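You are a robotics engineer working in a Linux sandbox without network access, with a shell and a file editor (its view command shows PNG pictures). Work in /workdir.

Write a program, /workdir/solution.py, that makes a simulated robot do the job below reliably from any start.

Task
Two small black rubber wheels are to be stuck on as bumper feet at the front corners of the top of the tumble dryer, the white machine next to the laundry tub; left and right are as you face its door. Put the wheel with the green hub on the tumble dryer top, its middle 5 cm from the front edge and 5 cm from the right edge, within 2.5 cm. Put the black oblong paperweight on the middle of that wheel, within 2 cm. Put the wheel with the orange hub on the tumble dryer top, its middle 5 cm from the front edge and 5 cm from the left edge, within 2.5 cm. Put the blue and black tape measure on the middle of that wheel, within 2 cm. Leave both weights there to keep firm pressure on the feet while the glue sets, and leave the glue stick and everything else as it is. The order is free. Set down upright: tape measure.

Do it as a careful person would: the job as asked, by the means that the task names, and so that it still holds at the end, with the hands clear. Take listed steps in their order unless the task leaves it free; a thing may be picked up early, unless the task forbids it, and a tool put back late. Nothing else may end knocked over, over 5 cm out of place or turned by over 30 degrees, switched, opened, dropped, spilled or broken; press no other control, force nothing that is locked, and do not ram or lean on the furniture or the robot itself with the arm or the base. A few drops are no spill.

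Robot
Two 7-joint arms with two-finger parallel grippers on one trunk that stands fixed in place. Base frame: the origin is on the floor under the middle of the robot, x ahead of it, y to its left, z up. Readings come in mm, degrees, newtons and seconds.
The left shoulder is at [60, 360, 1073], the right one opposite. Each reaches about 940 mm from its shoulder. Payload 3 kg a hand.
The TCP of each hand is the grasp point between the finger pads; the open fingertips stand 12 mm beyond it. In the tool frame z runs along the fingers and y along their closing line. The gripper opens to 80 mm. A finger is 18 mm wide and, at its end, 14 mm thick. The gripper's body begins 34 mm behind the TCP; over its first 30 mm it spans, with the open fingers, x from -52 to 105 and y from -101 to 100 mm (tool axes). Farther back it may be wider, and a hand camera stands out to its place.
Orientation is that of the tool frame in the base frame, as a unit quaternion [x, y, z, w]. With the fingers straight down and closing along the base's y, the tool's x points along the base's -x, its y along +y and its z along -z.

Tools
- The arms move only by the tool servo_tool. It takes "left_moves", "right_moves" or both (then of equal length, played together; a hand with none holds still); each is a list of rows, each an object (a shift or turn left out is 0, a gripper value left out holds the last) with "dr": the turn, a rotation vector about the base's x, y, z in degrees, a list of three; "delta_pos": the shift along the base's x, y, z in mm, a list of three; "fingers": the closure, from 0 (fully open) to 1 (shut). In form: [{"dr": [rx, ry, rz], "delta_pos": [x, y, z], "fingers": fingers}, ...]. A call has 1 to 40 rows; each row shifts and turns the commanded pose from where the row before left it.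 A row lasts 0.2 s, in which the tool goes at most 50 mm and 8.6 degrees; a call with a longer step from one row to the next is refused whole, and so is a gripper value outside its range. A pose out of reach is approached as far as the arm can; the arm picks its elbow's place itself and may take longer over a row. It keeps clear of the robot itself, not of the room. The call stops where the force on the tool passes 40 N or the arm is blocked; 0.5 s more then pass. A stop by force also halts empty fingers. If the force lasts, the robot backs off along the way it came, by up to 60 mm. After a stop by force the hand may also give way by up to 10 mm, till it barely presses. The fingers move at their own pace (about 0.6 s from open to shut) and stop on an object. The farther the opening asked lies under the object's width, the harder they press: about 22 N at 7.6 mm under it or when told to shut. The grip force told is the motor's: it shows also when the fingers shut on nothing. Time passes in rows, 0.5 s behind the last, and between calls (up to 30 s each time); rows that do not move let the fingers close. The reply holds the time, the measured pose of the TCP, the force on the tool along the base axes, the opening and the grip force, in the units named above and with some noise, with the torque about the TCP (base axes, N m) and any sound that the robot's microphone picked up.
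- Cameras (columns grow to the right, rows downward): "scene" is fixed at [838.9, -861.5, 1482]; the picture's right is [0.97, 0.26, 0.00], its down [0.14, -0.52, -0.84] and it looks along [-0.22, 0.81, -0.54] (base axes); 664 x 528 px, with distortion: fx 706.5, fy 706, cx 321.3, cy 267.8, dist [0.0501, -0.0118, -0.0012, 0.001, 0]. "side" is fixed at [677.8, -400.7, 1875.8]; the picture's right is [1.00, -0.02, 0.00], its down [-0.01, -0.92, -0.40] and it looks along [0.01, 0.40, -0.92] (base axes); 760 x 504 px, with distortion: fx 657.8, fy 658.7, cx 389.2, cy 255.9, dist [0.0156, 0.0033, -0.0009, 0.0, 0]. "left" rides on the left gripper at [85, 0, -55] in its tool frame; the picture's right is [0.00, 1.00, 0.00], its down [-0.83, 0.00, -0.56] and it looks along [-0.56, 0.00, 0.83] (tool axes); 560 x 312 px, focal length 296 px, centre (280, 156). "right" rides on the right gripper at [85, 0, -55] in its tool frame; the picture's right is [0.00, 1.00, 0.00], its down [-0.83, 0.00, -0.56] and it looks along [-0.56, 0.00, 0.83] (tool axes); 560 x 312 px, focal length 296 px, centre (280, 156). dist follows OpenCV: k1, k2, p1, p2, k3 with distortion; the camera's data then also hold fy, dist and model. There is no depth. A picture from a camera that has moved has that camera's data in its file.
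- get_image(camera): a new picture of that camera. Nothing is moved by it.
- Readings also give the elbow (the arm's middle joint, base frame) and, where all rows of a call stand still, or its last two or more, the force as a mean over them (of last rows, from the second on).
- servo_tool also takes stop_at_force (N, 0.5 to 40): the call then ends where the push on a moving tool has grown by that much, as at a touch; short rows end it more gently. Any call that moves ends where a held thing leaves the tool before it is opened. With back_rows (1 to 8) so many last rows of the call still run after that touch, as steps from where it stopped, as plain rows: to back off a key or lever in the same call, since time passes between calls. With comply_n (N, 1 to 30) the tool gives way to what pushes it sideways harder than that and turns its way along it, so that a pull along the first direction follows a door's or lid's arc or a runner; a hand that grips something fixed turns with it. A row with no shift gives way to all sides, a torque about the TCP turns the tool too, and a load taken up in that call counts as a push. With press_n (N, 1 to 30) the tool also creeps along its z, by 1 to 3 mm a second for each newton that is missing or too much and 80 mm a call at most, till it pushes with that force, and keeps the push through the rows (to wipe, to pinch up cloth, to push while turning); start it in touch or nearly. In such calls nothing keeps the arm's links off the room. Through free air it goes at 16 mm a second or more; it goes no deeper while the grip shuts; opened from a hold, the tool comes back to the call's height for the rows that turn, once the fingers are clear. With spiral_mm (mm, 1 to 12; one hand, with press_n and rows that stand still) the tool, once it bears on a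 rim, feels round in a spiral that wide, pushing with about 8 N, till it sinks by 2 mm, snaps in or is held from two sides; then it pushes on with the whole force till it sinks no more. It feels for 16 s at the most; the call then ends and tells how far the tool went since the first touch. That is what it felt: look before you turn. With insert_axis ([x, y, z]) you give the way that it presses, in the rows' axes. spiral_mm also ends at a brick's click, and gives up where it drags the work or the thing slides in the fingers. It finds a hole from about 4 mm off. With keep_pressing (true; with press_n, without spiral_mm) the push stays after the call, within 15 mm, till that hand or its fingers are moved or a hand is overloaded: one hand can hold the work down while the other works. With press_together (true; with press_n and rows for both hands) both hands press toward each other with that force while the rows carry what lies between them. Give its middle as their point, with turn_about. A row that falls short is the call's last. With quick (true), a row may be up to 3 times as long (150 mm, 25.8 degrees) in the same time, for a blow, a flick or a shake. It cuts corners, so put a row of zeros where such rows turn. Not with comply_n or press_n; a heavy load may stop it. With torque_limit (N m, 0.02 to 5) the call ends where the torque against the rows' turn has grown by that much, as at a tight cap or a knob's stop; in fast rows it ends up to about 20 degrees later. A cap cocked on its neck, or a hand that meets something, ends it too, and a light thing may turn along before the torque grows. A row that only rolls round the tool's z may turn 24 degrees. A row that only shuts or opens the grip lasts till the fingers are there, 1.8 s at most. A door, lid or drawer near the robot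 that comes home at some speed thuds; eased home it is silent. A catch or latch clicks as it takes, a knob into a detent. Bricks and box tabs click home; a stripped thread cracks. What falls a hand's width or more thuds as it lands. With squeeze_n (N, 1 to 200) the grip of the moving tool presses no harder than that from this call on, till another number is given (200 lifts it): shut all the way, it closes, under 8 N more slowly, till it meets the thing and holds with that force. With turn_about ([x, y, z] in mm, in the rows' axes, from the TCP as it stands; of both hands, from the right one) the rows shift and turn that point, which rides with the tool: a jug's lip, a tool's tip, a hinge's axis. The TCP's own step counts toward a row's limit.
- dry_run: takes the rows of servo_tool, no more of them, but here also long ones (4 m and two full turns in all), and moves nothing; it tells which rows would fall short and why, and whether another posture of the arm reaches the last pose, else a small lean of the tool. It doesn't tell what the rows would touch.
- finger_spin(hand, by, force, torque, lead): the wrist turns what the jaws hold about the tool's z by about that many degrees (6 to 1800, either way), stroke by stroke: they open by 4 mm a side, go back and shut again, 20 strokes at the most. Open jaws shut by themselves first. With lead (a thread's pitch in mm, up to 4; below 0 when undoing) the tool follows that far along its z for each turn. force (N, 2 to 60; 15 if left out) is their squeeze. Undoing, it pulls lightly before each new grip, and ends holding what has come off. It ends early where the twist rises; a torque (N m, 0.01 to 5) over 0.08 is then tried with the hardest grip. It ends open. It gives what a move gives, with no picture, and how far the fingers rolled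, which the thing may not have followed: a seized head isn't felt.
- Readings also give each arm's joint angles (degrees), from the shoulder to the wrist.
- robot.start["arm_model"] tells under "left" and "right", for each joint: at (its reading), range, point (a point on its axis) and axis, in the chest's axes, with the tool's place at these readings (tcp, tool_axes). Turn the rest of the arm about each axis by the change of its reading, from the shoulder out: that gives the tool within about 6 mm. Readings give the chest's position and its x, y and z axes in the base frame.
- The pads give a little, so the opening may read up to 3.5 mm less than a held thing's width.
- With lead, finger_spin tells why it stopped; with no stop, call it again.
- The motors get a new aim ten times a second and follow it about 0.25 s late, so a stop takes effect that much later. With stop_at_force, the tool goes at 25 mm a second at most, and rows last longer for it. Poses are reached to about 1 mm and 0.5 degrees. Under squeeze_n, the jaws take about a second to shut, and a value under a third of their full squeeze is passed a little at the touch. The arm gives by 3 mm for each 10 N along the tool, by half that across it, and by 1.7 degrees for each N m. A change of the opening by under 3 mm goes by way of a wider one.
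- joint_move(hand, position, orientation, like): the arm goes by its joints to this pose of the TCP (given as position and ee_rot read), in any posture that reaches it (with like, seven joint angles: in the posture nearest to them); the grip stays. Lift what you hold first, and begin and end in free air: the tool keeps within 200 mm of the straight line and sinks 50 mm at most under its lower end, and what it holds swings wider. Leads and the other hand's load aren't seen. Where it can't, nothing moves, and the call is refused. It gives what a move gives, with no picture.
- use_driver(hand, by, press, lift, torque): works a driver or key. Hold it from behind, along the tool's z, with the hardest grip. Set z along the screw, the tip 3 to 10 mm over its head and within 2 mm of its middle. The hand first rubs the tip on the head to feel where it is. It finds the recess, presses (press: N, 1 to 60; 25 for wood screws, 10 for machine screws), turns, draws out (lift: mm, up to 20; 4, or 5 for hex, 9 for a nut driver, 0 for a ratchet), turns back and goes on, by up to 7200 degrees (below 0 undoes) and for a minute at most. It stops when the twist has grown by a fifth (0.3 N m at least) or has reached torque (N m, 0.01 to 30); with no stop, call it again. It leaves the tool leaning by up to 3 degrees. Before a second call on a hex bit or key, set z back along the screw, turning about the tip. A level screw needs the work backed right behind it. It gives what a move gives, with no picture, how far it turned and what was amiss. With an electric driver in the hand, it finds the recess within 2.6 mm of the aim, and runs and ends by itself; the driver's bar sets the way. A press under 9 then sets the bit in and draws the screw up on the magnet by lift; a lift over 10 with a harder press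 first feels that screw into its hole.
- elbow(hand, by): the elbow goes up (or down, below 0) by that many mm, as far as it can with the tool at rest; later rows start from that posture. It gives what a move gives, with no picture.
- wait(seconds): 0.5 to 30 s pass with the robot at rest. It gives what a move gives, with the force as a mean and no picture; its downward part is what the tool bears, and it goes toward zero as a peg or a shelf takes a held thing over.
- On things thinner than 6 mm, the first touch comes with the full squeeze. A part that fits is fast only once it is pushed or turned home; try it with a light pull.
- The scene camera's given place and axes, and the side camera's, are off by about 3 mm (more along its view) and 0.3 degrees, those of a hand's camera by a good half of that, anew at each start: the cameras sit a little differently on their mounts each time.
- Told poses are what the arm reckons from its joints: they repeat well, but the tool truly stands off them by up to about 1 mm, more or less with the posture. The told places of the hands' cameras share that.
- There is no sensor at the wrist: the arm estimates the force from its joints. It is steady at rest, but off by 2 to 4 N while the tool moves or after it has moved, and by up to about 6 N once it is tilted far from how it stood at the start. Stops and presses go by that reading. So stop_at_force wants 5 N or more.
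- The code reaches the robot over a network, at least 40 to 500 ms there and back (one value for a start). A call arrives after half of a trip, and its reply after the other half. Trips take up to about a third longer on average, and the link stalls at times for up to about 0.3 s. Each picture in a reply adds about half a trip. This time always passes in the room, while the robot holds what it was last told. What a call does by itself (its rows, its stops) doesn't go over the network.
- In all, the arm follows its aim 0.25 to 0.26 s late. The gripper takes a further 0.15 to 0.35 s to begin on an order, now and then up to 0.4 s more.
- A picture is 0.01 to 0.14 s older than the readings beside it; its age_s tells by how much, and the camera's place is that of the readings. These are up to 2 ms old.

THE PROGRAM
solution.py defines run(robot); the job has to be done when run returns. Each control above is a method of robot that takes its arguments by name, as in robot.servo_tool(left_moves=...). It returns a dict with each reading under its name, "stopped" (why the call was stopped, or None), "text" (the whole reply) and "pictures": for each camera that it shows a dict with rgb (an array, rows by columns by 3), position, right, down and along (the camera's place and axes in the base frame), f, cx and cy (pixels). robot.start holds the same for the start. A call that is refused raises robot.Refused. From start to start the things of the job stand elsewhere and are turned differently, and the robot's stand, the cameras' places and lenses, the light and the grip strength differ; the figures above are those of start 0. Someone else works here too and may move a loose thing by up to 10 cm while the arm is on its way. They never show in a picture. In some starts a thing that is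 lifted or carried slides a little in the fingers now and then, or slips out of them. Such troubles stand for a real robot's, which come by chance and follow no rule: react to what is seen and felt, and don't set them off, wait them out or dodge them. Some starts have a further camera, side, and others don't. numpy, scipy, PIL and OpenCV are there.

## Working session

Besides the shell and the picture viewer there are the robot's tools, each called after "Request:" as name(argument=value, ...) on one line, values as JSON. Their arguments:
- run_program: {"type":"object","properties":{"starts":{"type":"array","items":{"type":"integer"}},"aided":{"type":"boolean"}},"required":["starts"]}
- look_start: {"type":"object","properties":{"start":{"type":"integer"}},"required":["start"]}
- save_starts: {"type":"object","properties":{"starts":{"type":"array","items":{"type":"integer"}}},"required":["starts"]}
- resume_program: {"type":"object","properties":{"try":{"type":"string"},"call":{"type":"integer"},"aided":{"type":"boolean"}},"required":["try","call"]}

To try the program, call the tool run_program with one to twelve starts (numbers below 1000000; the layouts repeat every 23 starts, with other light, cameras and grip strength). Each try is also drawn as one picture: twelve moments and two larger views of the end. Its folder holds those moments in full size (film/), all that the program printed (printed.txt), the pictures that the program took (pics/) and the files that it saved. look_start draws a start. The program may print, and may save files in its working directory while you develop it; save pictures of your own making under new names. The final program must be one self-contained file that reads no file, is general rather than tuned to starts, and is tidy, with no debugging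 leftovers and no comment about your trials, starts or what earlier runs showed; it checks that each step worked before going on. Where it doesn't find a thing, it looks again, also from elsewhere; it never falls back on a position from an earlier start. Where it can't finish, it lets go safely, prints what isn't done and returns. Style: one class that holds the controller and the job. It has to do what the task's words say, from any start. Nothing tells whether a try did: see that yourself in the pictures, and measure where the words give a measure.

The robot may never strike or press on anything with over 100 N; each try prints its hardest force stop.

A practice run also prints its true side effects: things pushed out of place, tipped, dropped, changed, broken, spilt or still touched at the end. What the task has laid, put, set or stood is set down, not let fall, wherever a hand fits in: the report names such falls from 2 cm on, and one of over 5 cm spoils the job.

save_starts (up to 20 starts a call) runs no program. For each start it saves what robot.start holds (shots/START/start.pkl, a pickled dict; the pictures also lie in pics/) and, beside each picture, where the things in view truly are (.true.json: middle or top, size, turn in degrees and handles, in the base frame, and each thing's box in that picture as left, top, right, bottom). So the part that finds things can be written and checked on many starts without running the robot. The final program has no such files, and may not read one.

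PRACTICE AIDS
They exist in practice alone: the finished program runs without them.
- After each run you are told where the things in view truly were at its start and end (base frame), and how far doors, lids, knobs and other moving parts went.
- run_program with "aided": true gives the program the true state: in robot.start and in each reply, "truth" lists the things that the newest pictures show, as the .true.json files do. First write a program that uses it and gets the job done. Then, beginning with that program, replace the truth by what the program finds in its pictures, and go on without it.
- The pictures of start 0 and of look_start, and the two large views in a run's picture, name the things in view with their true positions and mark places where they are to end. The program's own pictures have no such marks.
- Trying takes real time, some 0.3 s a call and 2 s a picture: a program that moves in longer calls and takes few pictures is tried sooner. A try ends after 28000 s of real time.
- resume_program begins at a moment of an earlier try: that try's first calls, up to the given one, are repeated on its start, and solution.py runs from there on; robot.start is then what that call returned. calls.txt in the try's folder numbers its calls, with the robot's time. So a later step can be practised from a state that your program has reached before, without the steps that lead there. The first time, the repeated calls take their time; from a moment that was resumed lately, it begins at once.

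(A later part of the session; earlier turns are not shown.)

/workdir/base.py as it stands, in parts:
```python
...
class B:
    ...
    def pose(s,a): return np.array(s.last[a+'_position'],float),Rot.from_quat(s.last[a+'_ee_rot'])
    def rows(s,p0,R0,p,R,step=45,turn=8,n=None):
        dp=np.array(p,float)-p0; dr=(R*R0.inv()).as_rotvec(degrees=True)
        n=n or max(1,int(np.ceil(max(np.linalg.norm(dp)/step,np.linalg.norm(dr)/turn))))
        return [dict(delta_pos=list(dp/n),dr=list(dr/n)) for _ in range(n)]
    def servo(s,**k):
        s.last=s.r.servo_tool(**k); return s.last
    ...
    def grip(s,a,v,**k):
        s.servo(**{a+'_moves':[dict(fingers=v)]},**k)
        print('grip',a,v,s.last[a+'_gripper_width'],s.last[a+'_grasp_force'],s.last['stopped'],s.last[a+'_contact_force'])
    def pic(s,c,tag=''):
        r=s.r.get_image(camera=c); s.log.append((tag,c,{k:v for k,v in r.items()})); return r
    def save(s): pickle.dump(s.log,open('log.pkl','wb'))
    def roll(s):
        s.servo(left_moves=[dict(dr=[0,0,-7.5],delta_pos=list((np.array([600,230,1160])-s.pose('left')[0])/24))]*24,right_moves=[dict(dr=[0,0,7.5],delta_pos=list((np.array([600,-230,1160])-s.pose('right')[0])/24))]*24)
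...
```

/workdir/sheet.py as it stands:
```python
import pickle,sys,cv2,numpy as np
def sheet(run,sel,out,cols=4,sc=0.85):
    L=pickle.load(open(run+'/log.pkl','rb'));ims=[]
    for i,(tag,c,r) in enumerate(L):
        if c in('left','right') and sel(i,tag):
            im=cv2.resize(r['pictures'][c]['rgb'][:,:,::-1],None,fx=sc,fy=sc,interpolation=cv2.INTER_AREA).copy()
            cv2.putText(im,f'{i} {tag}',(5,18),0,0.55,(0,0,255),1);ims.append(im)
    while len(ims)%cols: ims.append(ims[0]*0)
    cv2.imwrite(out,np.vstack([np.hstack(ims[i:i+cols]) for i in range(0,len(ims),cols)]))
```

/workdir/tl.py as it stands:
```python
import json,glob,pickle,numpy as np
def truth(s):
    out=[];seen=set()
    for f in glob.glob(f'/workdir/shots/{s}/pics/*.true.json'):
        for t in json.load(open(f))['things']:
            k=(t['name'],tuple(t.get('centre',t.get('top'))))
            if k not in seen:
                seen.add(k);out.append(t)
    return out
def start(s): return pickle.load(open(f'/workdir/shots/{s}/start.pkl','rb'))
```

Request:
run_program(starts=[0], aided=true)

```text
start 0: the program ran to its end; ended at 90 s after 92 calls; force stops 0; side effects: none; picture: runs/005_start0/film.png
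truly, at the start (base frame, mm): toy wheel middle [735.0, -86.0, 856.0], turned -21.0 degrees; tumble dryer top top [903.0, -40.0, 850.0], turned -90.0 degrees; paperweight middle [915.0, -253.0, 864.0], turned -180.0 degrees; toy wheel middle [712.0, 25.0, 856.0], turned 114.0 degrees; tape measure middle [779.0, 103.0, 883.0], turned 180.0 degrees; tumble dryer water tank middle [686.0, 148.0, 768.0], slid to 0.0 (shut 0.0, open 200.0); tumble dryer start button middle [612.0, -295.0, 760.0], slid to -0.0 (shut 0.0, open 2.0); tumble dryer program dial middle [604.0, -35.0, 776.0], turned to -0.0 degrees (shut 0.0, open 315.0); tumble dryer power button middle [612.0, -190.0, 760.0], slid to -0.0 (shut 0.0, open 2.0)
truly, at the end (base frame, mm): toy wheel middle [735.0, -86.0, 856.0], turned -21.0 degrees; tumble dryer top top [903.0, -40.0, 850.0], turned -90.0 degrees; paperweight middle [915.0, -253.0, 864.0], turned -180.0 degrees; toy wheel middle [712.0, 25.0, 856.0], turned 114.0 degrees; tape measure middle [783.0, 102.0, 883.0], turned -177.0 degrees; tumble dryer water tank middle [686.0, 148.0, 768.0], slid to 0.0 (shut 0.0, open 200.0); tumble dryer program dial middle [604.0, -35.0, 776.0], turned to -0.0 degrees (shut 0.0, open 315.0); glue stick middle [1032.0, -40.0, 898.0], turned 90.0 degrees; tumble dryer cord middle [1162.0, 140.0, 893.0]; tumble dryer plug middle [1180.0, 190.0, 1050.0], turned -90.0 degrees
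truly, parts that move: tumble dryer water tank slides from 0 (shut) to 200 (open) mm: 0 at the start, 0 to 0 on the way, 0 at the end; tumble dryer start button slides from 0 (shut) to 2 (open) mm: -0 at the start, -0 to -0 on the way, -0 at the end; tumble dryer program dial turns from 0 (shut) to 315 (open) degrees: -0 at the start, -0 to -0 on the way, -0 at the end; tumble dryer power button slides from 0 (shut) to 2 (open) mm: -0 at the start, -0 to -0 on the way, -0 at the end; third left pocket finds cabinet drawer slides from 0 (shut) to 125 (open) mm: 0 at the start, 0 to 0 on the way, 0 at the end; second left pocket finds cabinet drawer slides from 0 (shut) to 125 (open) mm: 0 at the start, 0 to 0 on the way, 0 at the end; bottom left pocket finds cabinet drawer slides from 0 (shut) to 125 (open) mm: 0 at the start, 0 to 0 on the way, 0 at the end
0.42 None F [-0.1, 1.8, -1.2] q [9.6, 39.1, 14.7, 76.5, -14.7, 56.7, -152.5] el [314.1, 296.0, 1268.0] t 17.8
go left [779. 103. 953.] err [ 0.5  0.  -0.9] 0.39 None F [0.4, 0.5, -0.6] q [10.1, 41.6, 13.9, 78.2, -16.3, 52.7, -151.3] el [322.1, 293.1, 1256.1] t 18.7
    shape [779.0, 103.0, 883.0] 180.0 1 80.1 0.1 [0.4, 0.5, -0.6]
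    pre [779.0, 103.0, 883.0] 180.0 1 80.1 0.1 [0.4, 0.5, -0.6]
grip left 1.0 31.9 22.7 None [1.6, 1.2, -1.7]
42 25 0 22
    lift [778.0, 103.0, 906.0] -180.0 1 31.9 21.9 [0.7, 1.6, -4.8]
None
    lift [779.0, 104.0, 927.0] 180.0 1 31.9 22.1 [2.1, 0.7, -5.0]
None
grip left 0.0 79.6 0.1 None [1.3, 1.2, -2.4]
    pre [779.0, 103.0, 883.0] -180.0 1 79.6 0.2 [1.2, 2.9, -1.6]
grip left 1.0 31.9 22.1 None [1.8, 1.5, -1.9]
42 25 0 22
    lift [779.0, 103.0, 906.0] -180.0 0 31.9 22.3 [0.5, 1.2, -6.6]
None
    lift [780.0, 103.0, 927.0] -179.0 0 31.9 22.3 [1.1, 1.6, -4.4]
None
grip left 0.0 80.1 0.1 None [1.7, 0.9, 0.1]
    pre [779.0, 103.0, 883.0] 180.0 1 80.1 0.2 [0.9, 1.8, -2.0]
grip left 1.0 31.9 21.9 None [1.9, 1.6, -2.7]
42 25 0 5
    lift [779.0, 104.0, 906.0] -180.0 0 31.9 22.0 [1.5, 0.3, -4.5]
None
    lift [780.0, 104.0, 929.0] 180.0 0 31.9 21.8 [0.9, 1.4, -4.4]
None
grip left 0.0 80.1 0.1 None [0.9, 2.1, -3.8]
    pre [780.0, 101.0, 883.0] -179.0 1 80.1 0.0 [1.4, 0.2, -2.4]
grip left 1.0 31.9 21.8 None [1.7, 0.7, -1.1]
38 25 0 22
    lift [780.0, 102.0, 905.0] -180.0 0 31.9 21.8 [1.4, 1.7, -5.7]
None
    lift [781.0, 101.0, 928.0] -179.0 0 31.9 21.9 [1.0, 1.4, -4.2]
None
grip left 0.0 79.9 0.1 None [2.2, 1.7, -1.5]
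    pre [780.0, 103.0, 883.0] -179.0 1 79.9 0.0 [1.4, 0.3, -1.7]
grip left 1.0 31.9 22.0 None [0.4, 1.2, 0.4]
42 10 0 22
    lift [781.0, 104.0, 904.0] -179.0 1 31.9 22.0 [0.0, 1.0, -3.0]
None
    lift [781.0, 104.0, 927.0] -179.0 1 31.9 22.2 [0.3, 0.9, -4.9]
None
grip left 0.0 79.9 0.1 None [0.6, 0.2, 0.3]
    pre [781.0, 103.0, 883.0] -178.0 1 79.9 0.1 [1.3, 0.9, -0.7]
grip left 1.0 32.1 21.8 None [2.3, 2.3, -1.8]
42 25 0 22
    lift [782.0, 104.0, 904.0] -179.0 1 32.1 22.2 [0.5, 2.4, -5.6]
None
    lift [782.0, 103.0, 927.0] -179.0 1 32.1 21.8 [2.1, 0.7, -4.8]
None
grip left 0.0 80.1 0.0 None [2.1, 1.0, -1.7]
    pre [782.0, 102.0, 883.0] -178.0 1 80.1 0.0 [2.3, 1.5, 0.4]
grip left 1.0 31.9 21.9 None [1.4, 1.9, -0.1]
42 25 0 22
    lift [782.0, 103.0, 905.0] -177.0 1 31.9 22.4 [2.5, 1.8, -6.4]
None
    lift [782.0, 102.0, 927.0] -178.0 1 31.9 21.7 [1.3, 1.4, -5.6]
None
grip left 0.0 80.1 0.0 None [2.0, 3.5, -1.5]
```

```bash
cd /workdir; sed -n '78,86p' runs/004_start0/calls.txt; cat base.py > solution.py; cat >> solution.py <<'E'
def run(robot):
    b=B(robot)
    try: job(b)
    finally: b.save()
def job(b):
    def tape(tag,c='left'):
        t=[t for t in b.pic(c,tag)['truth'] if t['name']=='tape measure'][0]
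        print('   ',tag,t['centre'],t['yaw'],t['tilt'],b.last['left_position'],b.last['left_gripper_width'],b.last['left_grasp_force'],b.last['left_contact_force'],b.last['stopped'],[l for l in b.last['text'].split('\n') if 'sound' in l]); return t
    a='left'
    p,R=b.pose(a)
    for k in range(2):
        tape('start')
        for z in (10,20,30,45,60,85):
            b.servo(left_moves=b.rows(*b.pose(a),p+[0,0,z],R,22)); tape('lift')
        b.servo(left_moves=b.rows(*b.pose(a),p+[0,0,60],R,20))
        if b.last['left_gripper_width']<10: b.grip(a,0.0)
        b.servo(left_moves=b.rows(*b.pose(a),p+[0,0,1],R,20))
        b.grip(a,0.0); b.grip(a,1.0)
E
python3 -c "
from sheet import *
sheet('runs/005_start0',lambda i,t:t=='shape','v/a.png',2,1.5)"
```

```text
78 78.4 s servo_tool
79 79.6 s servo_tool
80 79.7 s get_image
81 81.3 s servo_tool
82 81.3 s get_image
83 82.9 s servo_tool
84 83.0 s get_image
85 83.8 s servo_tool
86 85.8 s servo_tool
```

View /workdir/v/a.png

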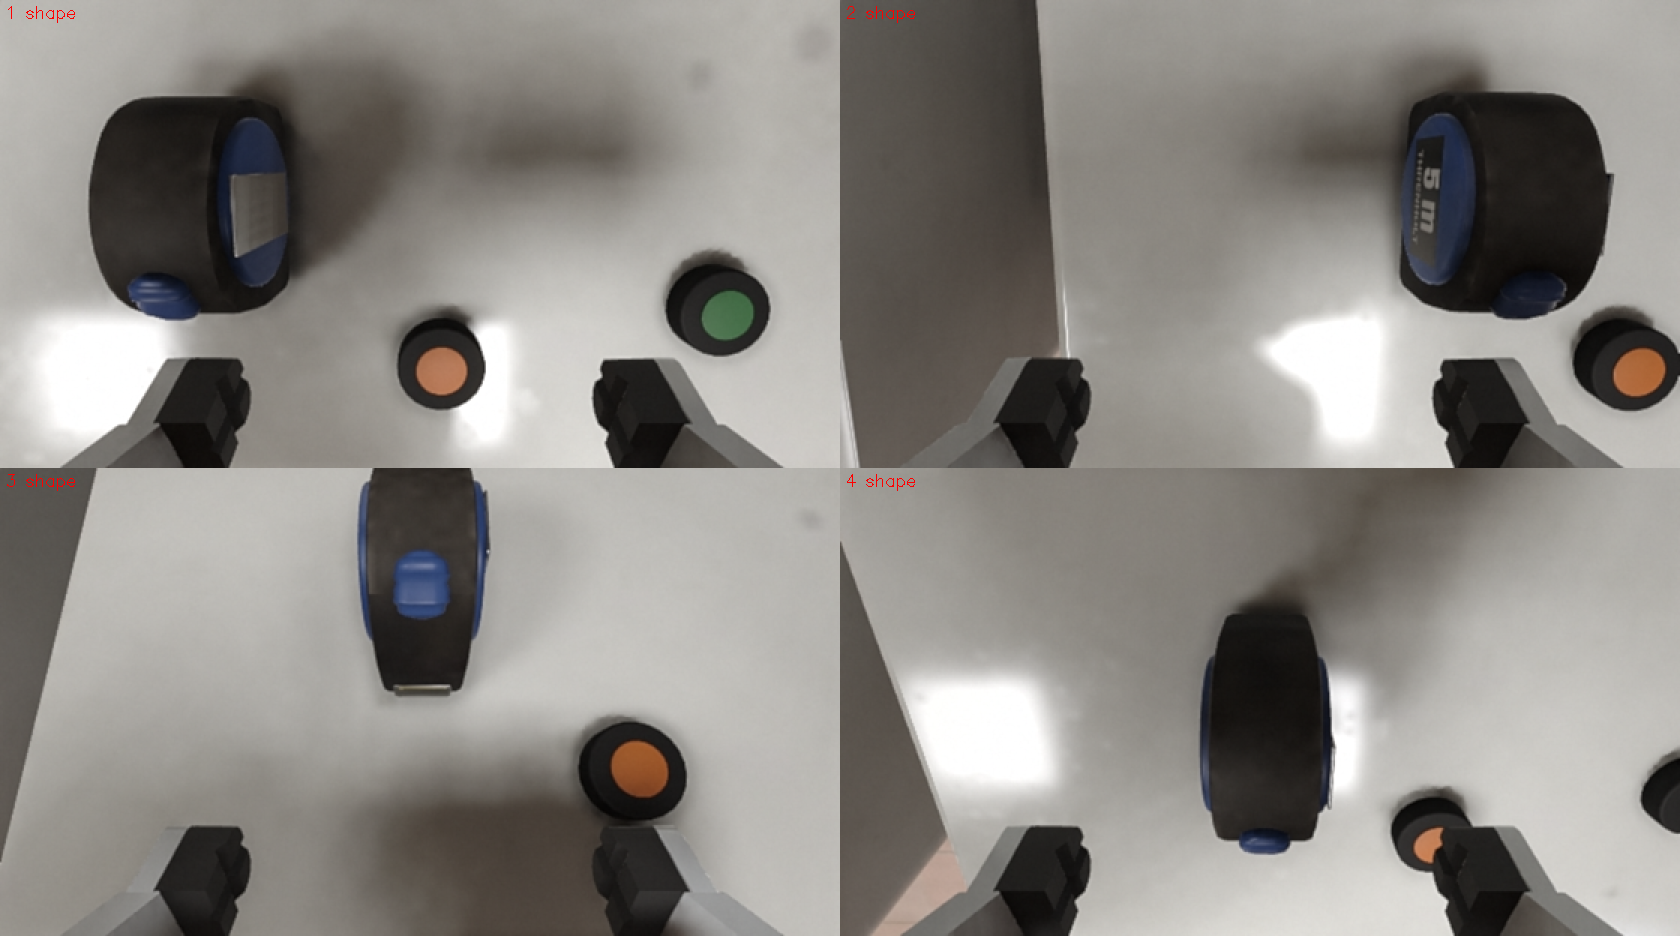

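Request:
resume_program(try="runs/004_start0", call=82, aided=true)

```text
start 0: the program ran to its end; ended at 105 s after 35 calls; force stops 0; side effects: tape measure is still touched; picture: runs/006_start0/film.png
truly, at the start (base frame, mm): toy wheel middle [735.0, -86.0, 856.0], turned -21.0 degrees; tumble dryer top top [903.0, -40.0, 850.0], turned -90.0 degrees; paperweight middle [915.0, -253.0, 864.0], turned -180.0 degrees; toy wheel middle [712.0, 25.0, 856.0], turned 114.0 degrees; tape measure middle [779.0, 103.0, 883.0], turned 180.0 degrees; tumble dryer water tank middle [686.0, 148.0, 768.0], slid to 0.0 (shut 0.0, open 200.0); tumble dryer start button middle [612.0, -295.0, 760.0], slid to -0.0 (shut 0.0, open 2.0); tumble dryer program dial middle [604.0, -35.0, 776.0], turned to -0.0 degrees (shut 0.0, open 315.0); tumble dryer power button middle [612.0, -190.0, 760.0], slid to -0.0 (shut 0.0, open 2.0)
truly, at the end (base frame, mm): toy wheel middle [670.0, -290.0, 856.0], turned -21.0 degrees; tumble dryer top top [903.0, -40.0, 850.0], turned -90.0 degrees; paperweight middle [670.0, -289.0, 876.0], turned 180.0 degrees; toy wheel middle [669.0, 211.0, 856.0], turned 114.0 degrees; tape measure middle [788.0, 103.0, 883.0], turned -179.0 degrees; tumble dryer water tank middle [686.0, 148.0, 768.0], slid to 0.0 (shut 0.0, open 200.0); tumble dryer program dial middle [604.0, -35.0, 776.0], turned to -0.0 degrees (shut 0.0, open 315.0); glue stick middle [1032.0, -40.0, 898.0], turned 90.0 degrees; tumble dryer cord middle [1162.0, 140.0, 893.0]; washing machine soap drawer middle [715.0, -494.0, 770.0], slid to 0.0 (shut 0.0, open 200.0); tumble dryer plug middle [1180.0, 190.0, 1050.0], turned -90.0 degrees
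truly, parts that move: tumble dryer water tank slides from 0 (shut) to 200 (open) mm: 0 at the start, 0 to 0 on the way, 0 at the end; tumble dryer start button slides from 0 (shut) to 2 (open) mm: -0 at the start, -0 to -0 on the way, -0 at the end; tumble dryer program dial turns from 0 (shut) to 315 (open) degrees: -0 at the start, -0 to -0 on the way, -0 at the end; tumble dryer power button slides from 0 (shut) to 2 (open) mm: -0 at the start, -0 to -0 on the way, -0 at the end; top left pocket finds cabinet drawer slides from 0 (shut) to 125 (open) mm: 0 at the start, 0 to 0 on the way, 0 at the end; second left pocket finds cabinet drawer slides from 0 (shut) to 125 (open) mm: 0 at the start, 0 to 0 on the way, 0 at the end; top second pocket finds cabinet drawer slides from 0 (shut) to 125 (open) mm: 0 at the start, 0 to 0 on the way, 0 at the end; second second pocket finds cabinet drawer slides from 0 (shut) to 125 (open) mm: 0 at the start, 0 to 0 on the way, 0 at the end
    start [781.0, 103.0, 883.0] 180.0 1 [781.9, 102.9, 891.6] 31.9 21.7 [1.2, 1.0, -0.4] None []
    lift [780.0, 104.0, 894.0] 180.0 1 [781.2, 103.6, 901.4] 31.9 22.2 [0.3, 1.6, -4.9] None []
    lift [788.0, 103.0, 883.0] -180.0 1 [782.8, 102.3, 913.1] 31.9 22.3 [1.1, 0.5, -0.9] None []
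    lift [787.0, 103.0, 891.0] -180.0 0 [781.2, 103.0, 920.4] 31.9 22.3 [1.5, 2.3, -5.5] None []
    lift [788.0, 103.0, 907.0] -180.0 1 [782.5, 102.9, 936.5] 31.9 22.5 [2.8, 2.5, -6.4] None []
    lift [787.0, 103.0, 922.0] 180.0 1 [781.6, 102.9, 951.3] 31.9 22.3 [1.6, 1.0, -5.1] None []
    lift [788.0, 103.0, 947.0] -180.0 1 [782.0, 102.7, 977.2] 31.9 21.9 [0.8, 0.4, -4.5] None []
grip left 0.0 79.9 0.1 None [1.4, 1.7, -1.8]
grip left 1.0 31.9 22.3 None [0.8, 1.5, -1.3]
    start [790.0, 103.0, 883.0] -180.0 0 [783.9, 102.5, 912.3] 31.9 22.3 [0.8, 1.5, -1.3] None []
    lift [789.0, 102.0, 883.0] -180.0 1 [782.4, 101.6, 901.8] 31.9 22.0 [3.8, 1.4, 26.3] None []
    lift [787.0, 103.0, 883.0] 180.0 1 [780.5, 102.4, 901.3] 31.9 22.0 [4.9, 0.3, 11.0] None []
    lift [787.0, 106.0, 893.0] -180.0 1 [780.4, 105.1, 910.2] 31.9 21.9 [0.6, 2.4, -5.7] None []
    lift [788.0, 103.0, 883.0] -179.0 1 [782.6, 102.4, 938.8] 0.0 17.9 [1.0, 2.8, -1.6] None []
    lift [788.0, 103.0, 883.0] -179.0 1 [782.4, 102.6, 940.5] 0.0 17.4 [0.7, 2.8, -1.7] stopped in row 1 (left hand): the held thing left the tool; the commanded pose is now the measured one []
    lift [788.0, 103.0, 883.0] -179.0 1 [781.7, 102.5, 975.7] 0.0 17.8 [1.8, 3.4, -3.3] None []
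grip left 0.0 80.1 0.1 None [1.5, 2.6, -1.6]
grip left 0.0 80.1 0.1 None [0.9, 0.7, -1.1]
grip left 1.0 31.9 22.5 None [0.8, 0.8, -1.2]
```

```bash
cd /workdir; cat > carve.py <<'E'
from tl import *
import cv2
from scipy.spatial.transform import Rotation as Rot
def proj(p,X):
    c=(X-p['position'])@np.array([p['right'],p['down'],p['along']]).T
    x,y=c[:,0]/c[:,2],c[:,1]/c[:,2]
    if 'dist' in p:
        k1,k2,p1,p2,k3=p['dist'];r=x*x+y*y;d=1+k1*r+k2*r*r
        x,y=x*d+2*p1*x*y+p2*(r+2*x*x),y*d+p1*(r+2*y*y)+2*p2*x*y
    return np.c_[p['f']*x+p['cx'],p.get('fy',p['f'])*y+p['cy']]
def plane(p,O,U,V,n,sc):
    g=np.arange(-n,n,1/sc);a,b=np.meshgrid(g,-g)
    X=O+a.reshape(-1,1)*U+b.reshape(-1,1)*V
    uv=proj(p,X).astype(np.float32).reshape(len(g),len(g),2)
    im=cv2.remap(p['rgb'][:,:,::-1].copy(),uv[...,0],uv[...,1],cv2.INTER_CUBIC)
    im=(255*(im/255.)**0.6).astype(np.uint8)
    for k in range(-n,n,10):
        c=(0,0,255) if k==0 else (0,200,200)
        for j in range(-n,n,10): cv2.circle(im,(int((k+n)*sc),int((j+n)*sc)),1,(0,0,255) if k==0 or j==0 else (0,220,220),-1)
    return im
if __name__=='__main__':
    ims=[]
    for s,sg in ((0,-1),(6,-1),(13,-1),(2,1),(11,1),(19,1)):
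        t=[t for t in truth(s) if t['name']=='tape measure'][0]
        ims.append(plane(start(s)['pictures']['scene'],np.array(t['centre'])+[0,sg*13,0],np.array([1,0,0]),np.array([0,0,1]),50,3))
    r2=[]
    for s in (0,6,13,2,11,19):
        d=start(s);p=d['pictures']['scene'];a='right' if p['position'][1]<0 else 'left'
        b='left' if a=='right' else 'right'
        r2.append(plane(p,np.array(d[b+'_position'])+[0,0,50],np.array([1,0,0]),np.array([0,0,1]),100,1.5))
    cv2.imwrite('v/a.png',np.vstack([np.hstack(ims),np.hstack(r2)]))
E
python3 carve.py; grep -A1 "^go right" runs/004_start0/printed.txt | grep -o "F \[[^]]*\]" | sed -n '12,22p' | tr '\n' ' '
```

```text
F [-1.1, 0.7, 0.1] F [-1.2, 1.5, 0.1] F [-0.7, 0.1, 0.0] F [-1.4, 1.3, -1.2] F [-0.8, 1.8, -1.6] F [-0.4, 1.5, -3.5] F [-0.3, 1.2, -2.0] F [-0.9, 1.9, -1.6] F [-1.9, 1.0, 0.1] F [0.1, 1.9, -0.9] F [0.1, 1.2, -0.4] 
```

View /workdir/v/a.png

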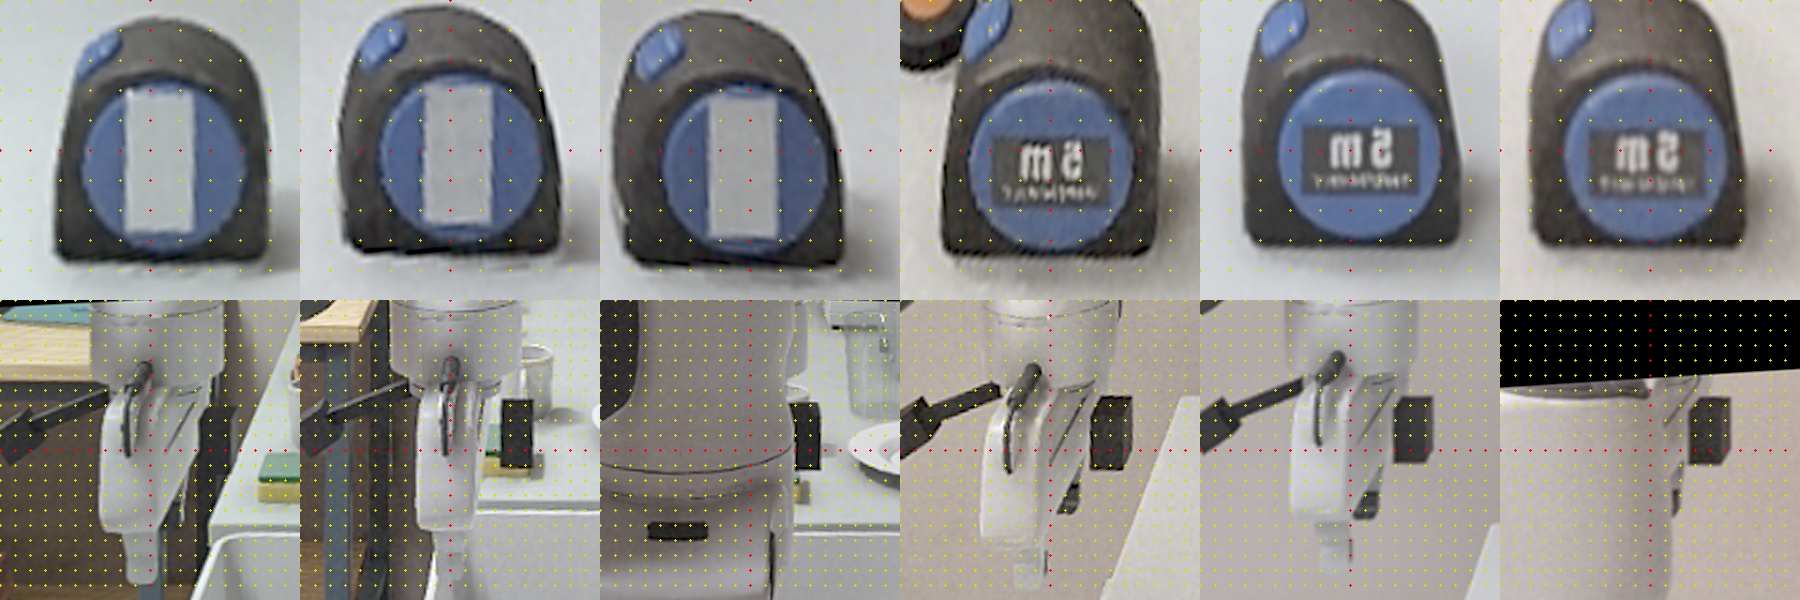

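```bash
cd /workdir; cat > vis.py <<'E'
import itertools
import cv2
import numpy as np
from scipy.optimize import minimize
from scipy.spatial.transform import Rotation

def ring(radius, count=20):
    a = np.arange(count) * 2 * np.pi / count
    return radius * np.c_[np.cos(a), np.sin(a)]

def wheel_shape(r=18,h=6):
    return np.array([[x, y, z] for x, y in ring(r) for z in (-h, h)])

def paperweight_shape(r=7,L=35,W=17.5,H=14):
    ball = np.array([d for d in itertools.product((0, 0.5, 1), repeat=3) if max(d) == 1])
    ball = r * ball / np.linalg.norm(ball, axis=1)[:, None]
    octant = ball + np.array([L, W, H]) - r
    return np.vstack([octant * s for s in itertools.product((-1, 1), repeat=3)])

def tape_shape(r=33.5,t=13.5,fx=35,rd=26,td=15.5,zc=0,fz=30):
    side = np.vstack([ring(r)+[0,zc], [[x, z] for x, z in ((fx, -fz), (-fx, -fz), (fx-3, -33.5), (3-fx, -33.5))]])
    return np.array([[x, s * y, z] for profile, y in ((side, t), (ring(rd)+[0,zc], td)) for x, z in profile for s in (-1, 1)])

def project(view, points):
    local = (points - view["position"]) @ view["axes"].T
    return view["f"] * local[..., :2] / np.maximum(local[..., 2:], 1.0) + (view["cx"], view["cy"])

def corners(low, high):
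    return np.array(list(itertools.product(*zip(low, high))), float)

def make_view(reply, arm):
    view = dict(reply["pictures"][arm])
    view["axes"] = np.array([view["right"], view["down"], view["along"]])
    rgb = cv2.GaussianBlur(view["rgb"].astype(np.float32), (0, 0), 0.8)
    hidden = np.zeros(rgb.shape[:2], np.uint8)
    tcp, turn = np.array(reply[arm + "_position"]), Rotation.from_quat(reply[arm + "_ee_rot"])
    half = reply[arm + "_gripper_width"] / 2
    for side in (-1, 1):
        finger = np.vstack([corners((-11, half - 2, -10), (11, half + 16, 14)), corners((-13, half, -34), (13, half + 30, -12))]) * (1, side, 1)
        cv2.fillConvexPoly(hidden, cv2.convexHull(project(view, tcp + turn.apply(finger)).astype(np.int32)), 1)
    bright = rgb[hidden == 0]
    white = np.median(bright[bright.min(axis=1) >= np.median(bright.min(axis=1))], axis=0)
    view["rgb"] = rgb / white
    view["rgb"][hidden > 0] = np.nan
    view["shade"] = np.log(view["rgb"].min(axis=2) + 0.03).astype(np.float32)
    return view

def sample(image, pixels):
    return cv2.remap(image, pixels.astype(np.float32), None, cv2.INTER_LINEAR, borderValue=(np.nan,) * 3)

def outline(view, points, count=80):
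    hull = cv2.convexHull(project(view, points).astype(np.float32))[:, 0]
    steps = np.roll(hull, -1, axis=0) - hull
    lengths = np.linalg.norm(steps, axis=1) + 1e-6
    ends = np.cumsum(lengths)
    at = (np.arange(count) + 0.5) / count * ends[-1]
    k = np.searchsorted(ends, at)
    tangent = steps[k] / lengths[k, None]
    return hull[k] + tangent * (at - ends[k] + lengths[k])[:, None], tangent[:, ::-1] * (1, -1)

def contrast(views, points, probe=1.5):
    rises = []
    for view in views:
        rim, outward = outline(view, points)
        reach = max(1.5, probe * view["f"] / np.linalg.norm(points[0] - view["position"]))
        outside, inside = sample(view["shade"], np.array([rim + reach * outward, rim - reach * outward]))
        rises.append(outside - inside)
    rises = np.concatenate(rises)
    rises = rises[np.isfinite(rises)]
    return np.tanh(rises).sum() / max(len(rises), 20)

def fit(views, shape, centre, turn, freedoms, steps=(6, 2.5, 0.8)):
    freedoms = np.array(freedoms, float)
    def moved(amounts):
        change = amounts @ freedoms
        return centre + change[:3], Rotation.from_rotvec(change[3:], degrees=True) * turn
    def misfit(amounts, probe):
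        c, t = moved(amounts)
        return -contrast(views, c + t.apply(shape), probe)
    amounts = np.zeros(len(freedoms))
    for step in steps:
        simplex = amounts + np.vstack([0 * amounts, step * np.eye(len(amounts))])
        best = minimize(misfit, amounts, args=(step,), method="Nelder-Mead", options=dict(initial_simplex=simplex, xatol=step / 8, fatol=0.01))
        amounts = best.x
    return *moved(amounts), -best.fun
E
cat > t1.py <<'E'
from vis import *
import pickle,time
D={'toy wheel':[],'paperweight':[],'tape measure':[]}
for run in ('004_start0','004_start10','004_start19','005_start0','003_start22'):
    for tag,c,r in pickle.load(open(f'runs/{run}/log.pkl','rb')):
        if c not in('left','right') or tag.split()[0] not in('pre','shape','after','lift','s1'): continue
        v=make_view(r,c)
        for t in r['truth']:
            if t['name'] in D:
                px=project(v,np.array(t['centre']))
                if 40<px[0]<520 and 40<px[1]<290: D[t['name']].append((v,np.array(t['centre']),Rotation.from_euler('z',t['yaw'],degrees=True),tag))
if __name__=='__main__':
  ims=[]
  for name,fn,p0 in (('toy wheel',wheel_shape,[18,6]),('paperweight',paperweight_shape,[7,35,17.5,14]),('tape measure',tape_shape,[33.5,13.5,35,26,15.5,0,30])):
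    S=D[name][::max(1,len(D[name])//16)]; p=np.array(p0,float)
    for it in range(2):
        sh=fn(*p);P=[fit([v],sh,c,R,[[1,0,0,0,0,0],[0,1,0,0,0,0]],(2,0.8)) for v,c,R,_ in S]
        res=minimize(lambda p:-np.mean([contrast([s[0]],q[0]+q[1].apply(fn(*p)),0.8) for s,q in zip(S,P)]),p,method='Nelder-Mead',options=dict(initial_simplex=p+np.vstack([0*p,np.eye(len(p))]),maxfev=300));p=res.x
        print(name,len(S),p.round(1),res.fun)
    print(' off',np.mean([q[0]-s[1] for s,q in zip(S,P)],0).round(1),np.std([q[0]-s[1] for s,q in zip(S,P)],0).round(1),np.round([q[2] for q in P],2))
    for s,q in list(zip(S,P))[2::4][:4]:
        im=np.nan_to_num(np.clip(s[0]['rgb'],0,1.2)/1.2,nan=0.5)**0.6*255;im=im.astype(np.uint8)[:,:,::-1].copy()
        for x,y in outline(s[0],q[0]+q[1].apply(fn(*p)))[0]: cv2.circle(im,(int(round(x)),int(round(y))),0,(0,255,255),-1)
        ims.append(im[:,60:500])
  cv2.imwrite('v/a.png',np.vstack([np.hstack(ims[i:i+4]) for i in (0,4,8)]))
E
time python3 t1.py
```

```text
Traceback (most recent call last):
  File "/workdir/t1.py", line 7, in <module>
    v=make_view(r,c)
  File "/workdir/vis.py", line 36, in make_view
    tcp, turn = np.array(reply[arm + "_position"]), Rotation.from_quat(reply[arm + "_ee_rot"])
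                         ~~~~~^^^^^^^^^^^^^^^^^^^
KeyError: 'left_position'

real	0m0.378s
user	0m0.456s
sys	0m0.059s
```

View /workdir/v/a.png

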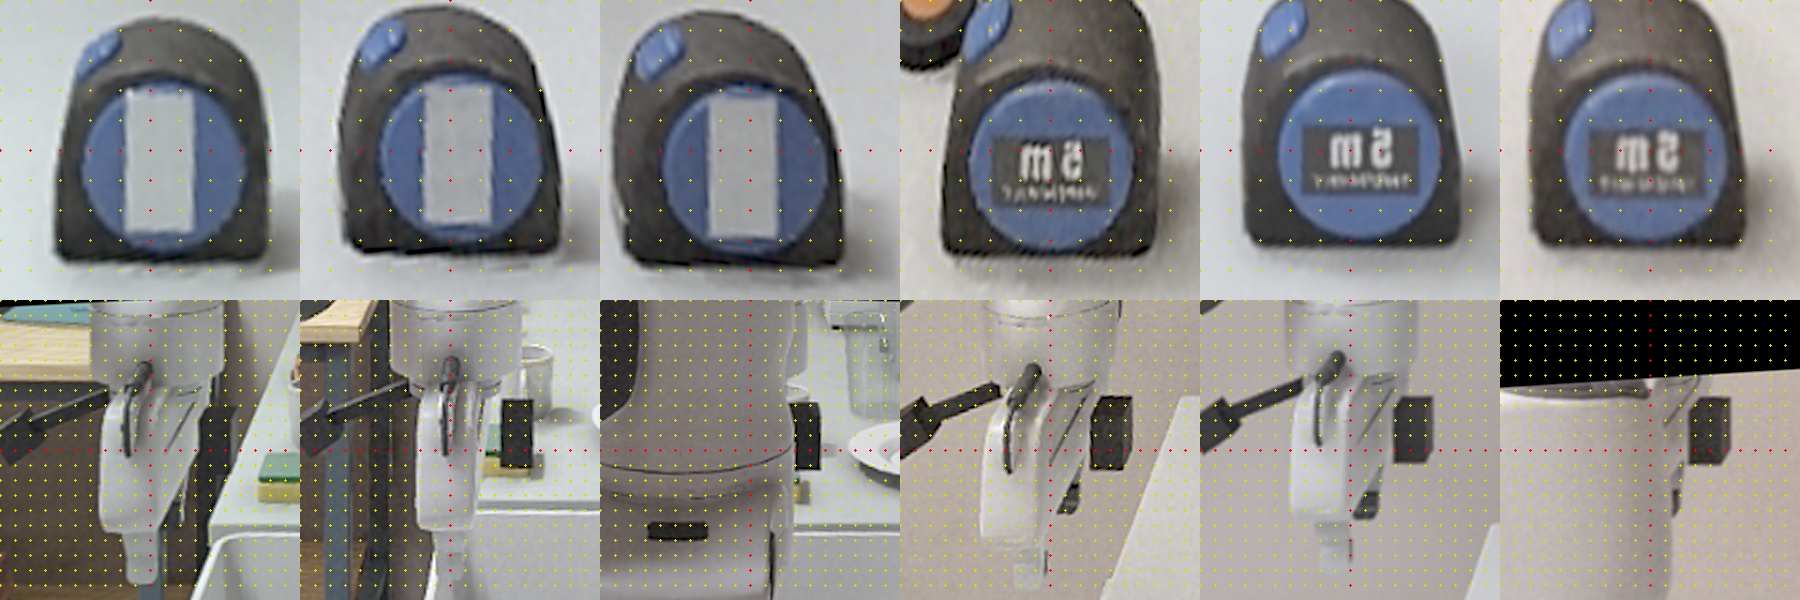

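```bash
cd /workdir; python3 - <<'E'
s=open('t1.py').read()
s=s.replace("        v=make_view(r,c)\n","""        p=r['pictures'][c];M=np.array([p['right'],p['down'],p['along']]).T@np.array([[0,1,0],[-.827,0,-.562],[-.562,0,.827]]);R=Rotation.from_matrix(M)
        r=dict(r);r[c+'_position']=p['position']-R.apply([85,0,-55]);r[c+'_ee_rot']=R.as_quat();r[c+'_gripper_width']=34 if tag.startswith('lift') else 80
        v=make_view(r,c)
""")
open('t1.py','w').write(s)
E
time python3 t1.py
```

```text
toy wheel 16 [17.7  6.2] -0.6238260269165039
toy wheel 16 [17.7  6.2] -0.6233432292938232
 off [-0.  -0.7  0. ] [1.3 1.6 0. ] [0.8  0.68 0.77 0.76 0.   0.89 0.82 0.11 0.84 0.74 0.72 0.16 0.8  0.78
 0.83 0.28]
paperweight 14 [ 7.5 34.9 17.4 14.6] -0.40576961636543274
paperweight 14 [ 8.8 35.  17.1 15.3] -0.4129195511341095
 off [0.8 1.  0. ] [1.8 1.  0. ] [0.36 0.3  0.53 0.33 0.51 0.33 0.33 0.53 0.34 0.59 0.33 0.32 0.43 0.35]
tape measure 22 [33.9 13.3 34.9 26.1 15.7 -0.  30.3] -0.4033947288990021
tape measure 22 [34.8 12.9 34.9 25.9 16.  -0.5 30.8] -0.41190287470817566
 off [-0.   1.5  0. ] [1.6 1.8 0. ] [0.62 0.23 0.37 0.63 0.38 0.56 0.56 0.39 0.32 0.34 0.31 0.28 0.27 0.34
 0.32 0.35 0.33 0.51 0.23 0.33 0.32 0.74]Traceback (most recent call last):
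  File "/workdir/t1.py", line 27, in <module>
    cv2.imwrite('v/a.png',np.vstack([np.hstack(ims[i:i+4]) for i in (0,4,8)]))
                          ~~~~~~~~~^^^^^^^^^^^^^^^^^^^^^^^^^^^^^^^^^^^^^^^^^^
    return _nx.concatenate(arrs, 0, dtype=dtype, casting=casting)
           ~~~~~~~~~~~~~~~^^^^^^^^^^^^^^^^^^^^^^^^^^^^^^^^^^^^^^^
ValueError: all the input array dimensions except for the concatenation axis must match exactly, but along dimension 1, the array at index 0 has size 1760 and the array at index 2 has size 1320

real	0m4.773s
user	0m4.645s
sys	0m0.283s
```

```bash
cd /workdir; sed -i 's/\[2::4\]\[:4\]/[1::3][:4]/' t1.py; python3 t1.py >/dev/null
```

```text
(no output)
```

View /workdir/v/a.png

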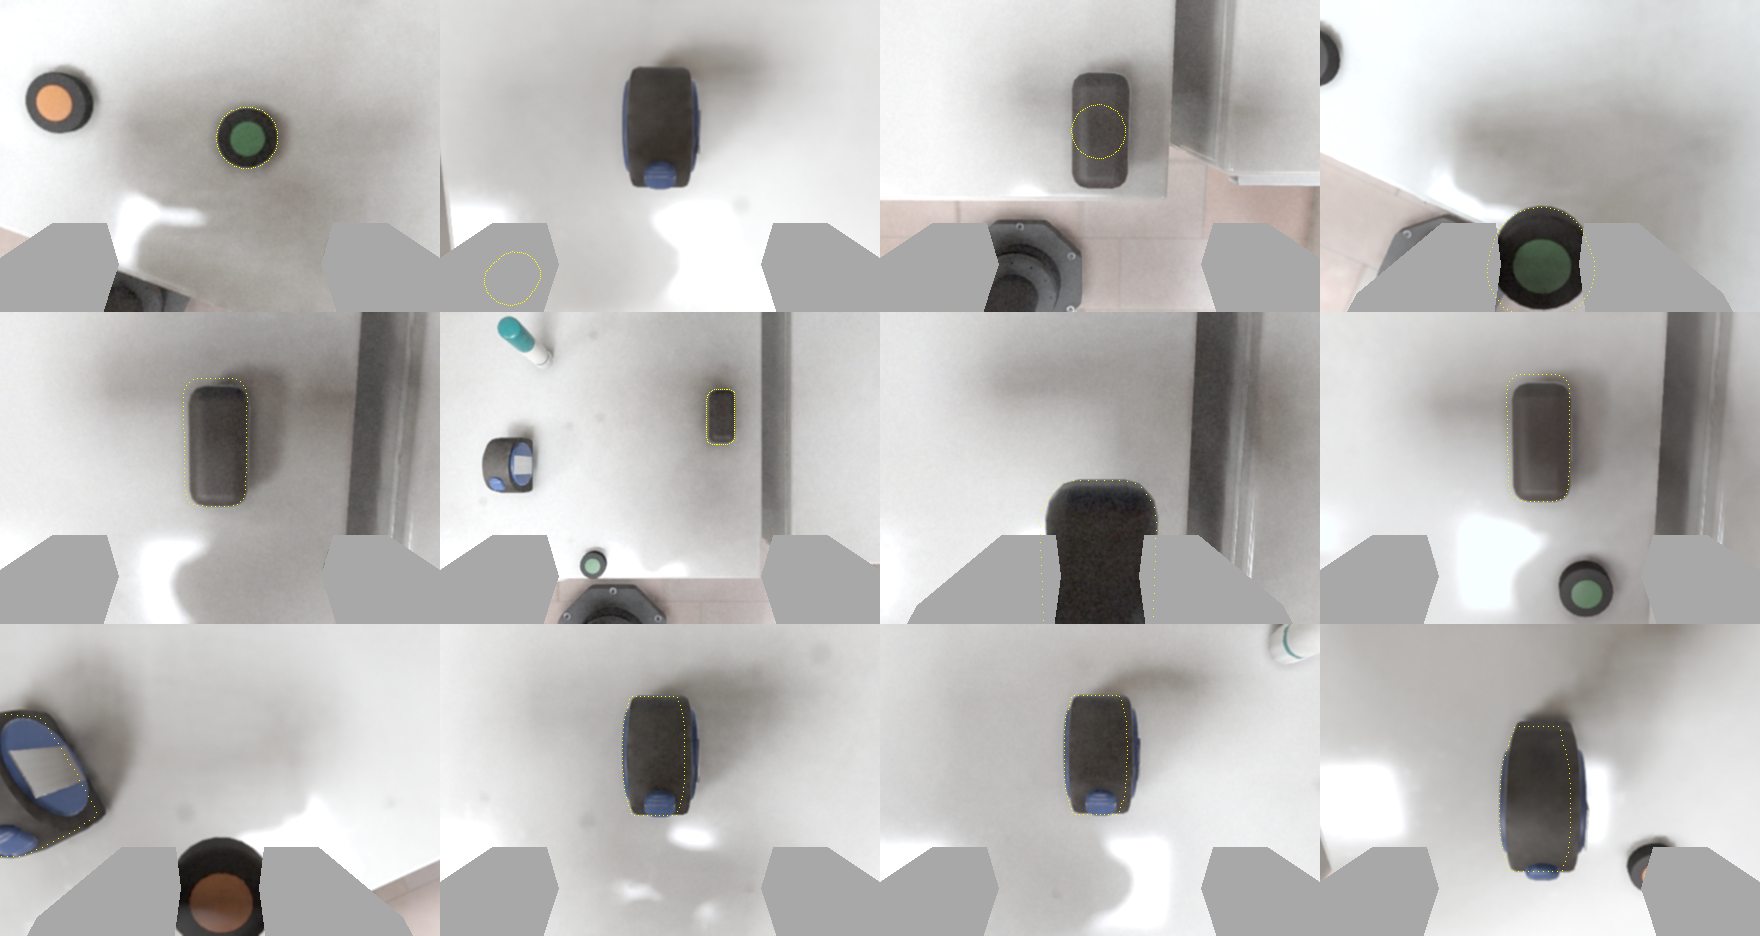

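```bash
cd /workdir; python3 - <<'E'
s=open('t1.py').read()
s=s.replace("if 40<px[0]<520 and 40<px[1]<290:","if 60<px[0]<500 and 50<px[1]<(290 if 230<px[0]<330 else 190) and not(t['name']=='toy wheel' and tag in('after paperweight','after tape measure')):")
s=s.replace("[7,35,17.5,14]","[7,33,16,14]").replace("[33.5,13.5,35,26,15.5,0,30]","[33.5,16,35,26,18.5,0,30]")
s=s.replace("for it in range(2):","for pr in (3,1.5,0.8,0.8):").replace("(2,0.8))","(3,pr))").replace("fn(*p)),0.8)","fn(*p)),pr)").replace("//16)","//24)")
open('t1.py','w').write(s)
E
python3 t1.py
```

```text
toy wheel 36 [18.3  3.9] -0.8941455483436584
toy wheel 36 [17.8  4.3] -0.8435961008071899
toy wheel 36 [17.7  4.4] -0.7887495756149292
toy wheel 36 [17.7  4.1] -0.792271077632904
 off [ 0.  -0.3  0. ] [0.8 1.1 0. ] [0.86 0.81 0.76 0.79 0.77 0.77 0.75 0.76 0.85 0.77 0.72 0.71 0.75 0.76
 0.72 0.84 0.83 0.9  0.85 0.81 0.79 0.78 0.86 0.79 0.81 0.76 0.75 0.68
 0.75 0.79 0.79 0.8  0.8  0.93 0.8  0.81]
paperweight 14 [10.1 34.5 17.2 12.9] -0.8016747832298279
paperweight 14 [ 9.1 34.2 16.3 11.6] -0.7634584307670593
paperweight 14 [ 9.3 34.  16.5 11.7] -0.6845305562019348
paperweight 14 [ 8.9 34.  16.6 10.3] -0.6822692155838013
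 off [-0.4  0.   0. ] [0.3 0.8 0. ] [0.64 0.63 0.76 0.7  0.73 0.65 0.64 0.61 0.68 0.77 0.64 0.64 0.68 0.72]
tape measure 40 [35.  15.4 35.1 28.  18.2 -1.1 29.7] -0.8330375552177429
tape measure 40 [35.1 14.5 35.1 24.6 19.8 -0.3 30.5] -0.7455773949623108
tape measure 40 [35.  14.5 34.9 25.2 19.6 -0.2 30.6] -0.6670030355453491
tape measure 40 [35.  14.5 34.9 25.3 19.5 -0.  30.5] -0.6656736135482788
 off [-0.2 -0.9  0. ] [1.  0.9 0. ] [0.61 0.55 0.72 0.71 0.55 0.77 0.73 0.72 0.72 0.72 0.76 0.57 0.58 0.47
 0.47 0.61 0.65 0.65 0.67 0.62 0.78 0.68 0.62 0.78 0.68 0.61 0.78 0.68
 0.55 0.78 0.68 0.73 0.82 0.63 0.57 0.77 0.68 0.61 0.77 0.52]
```

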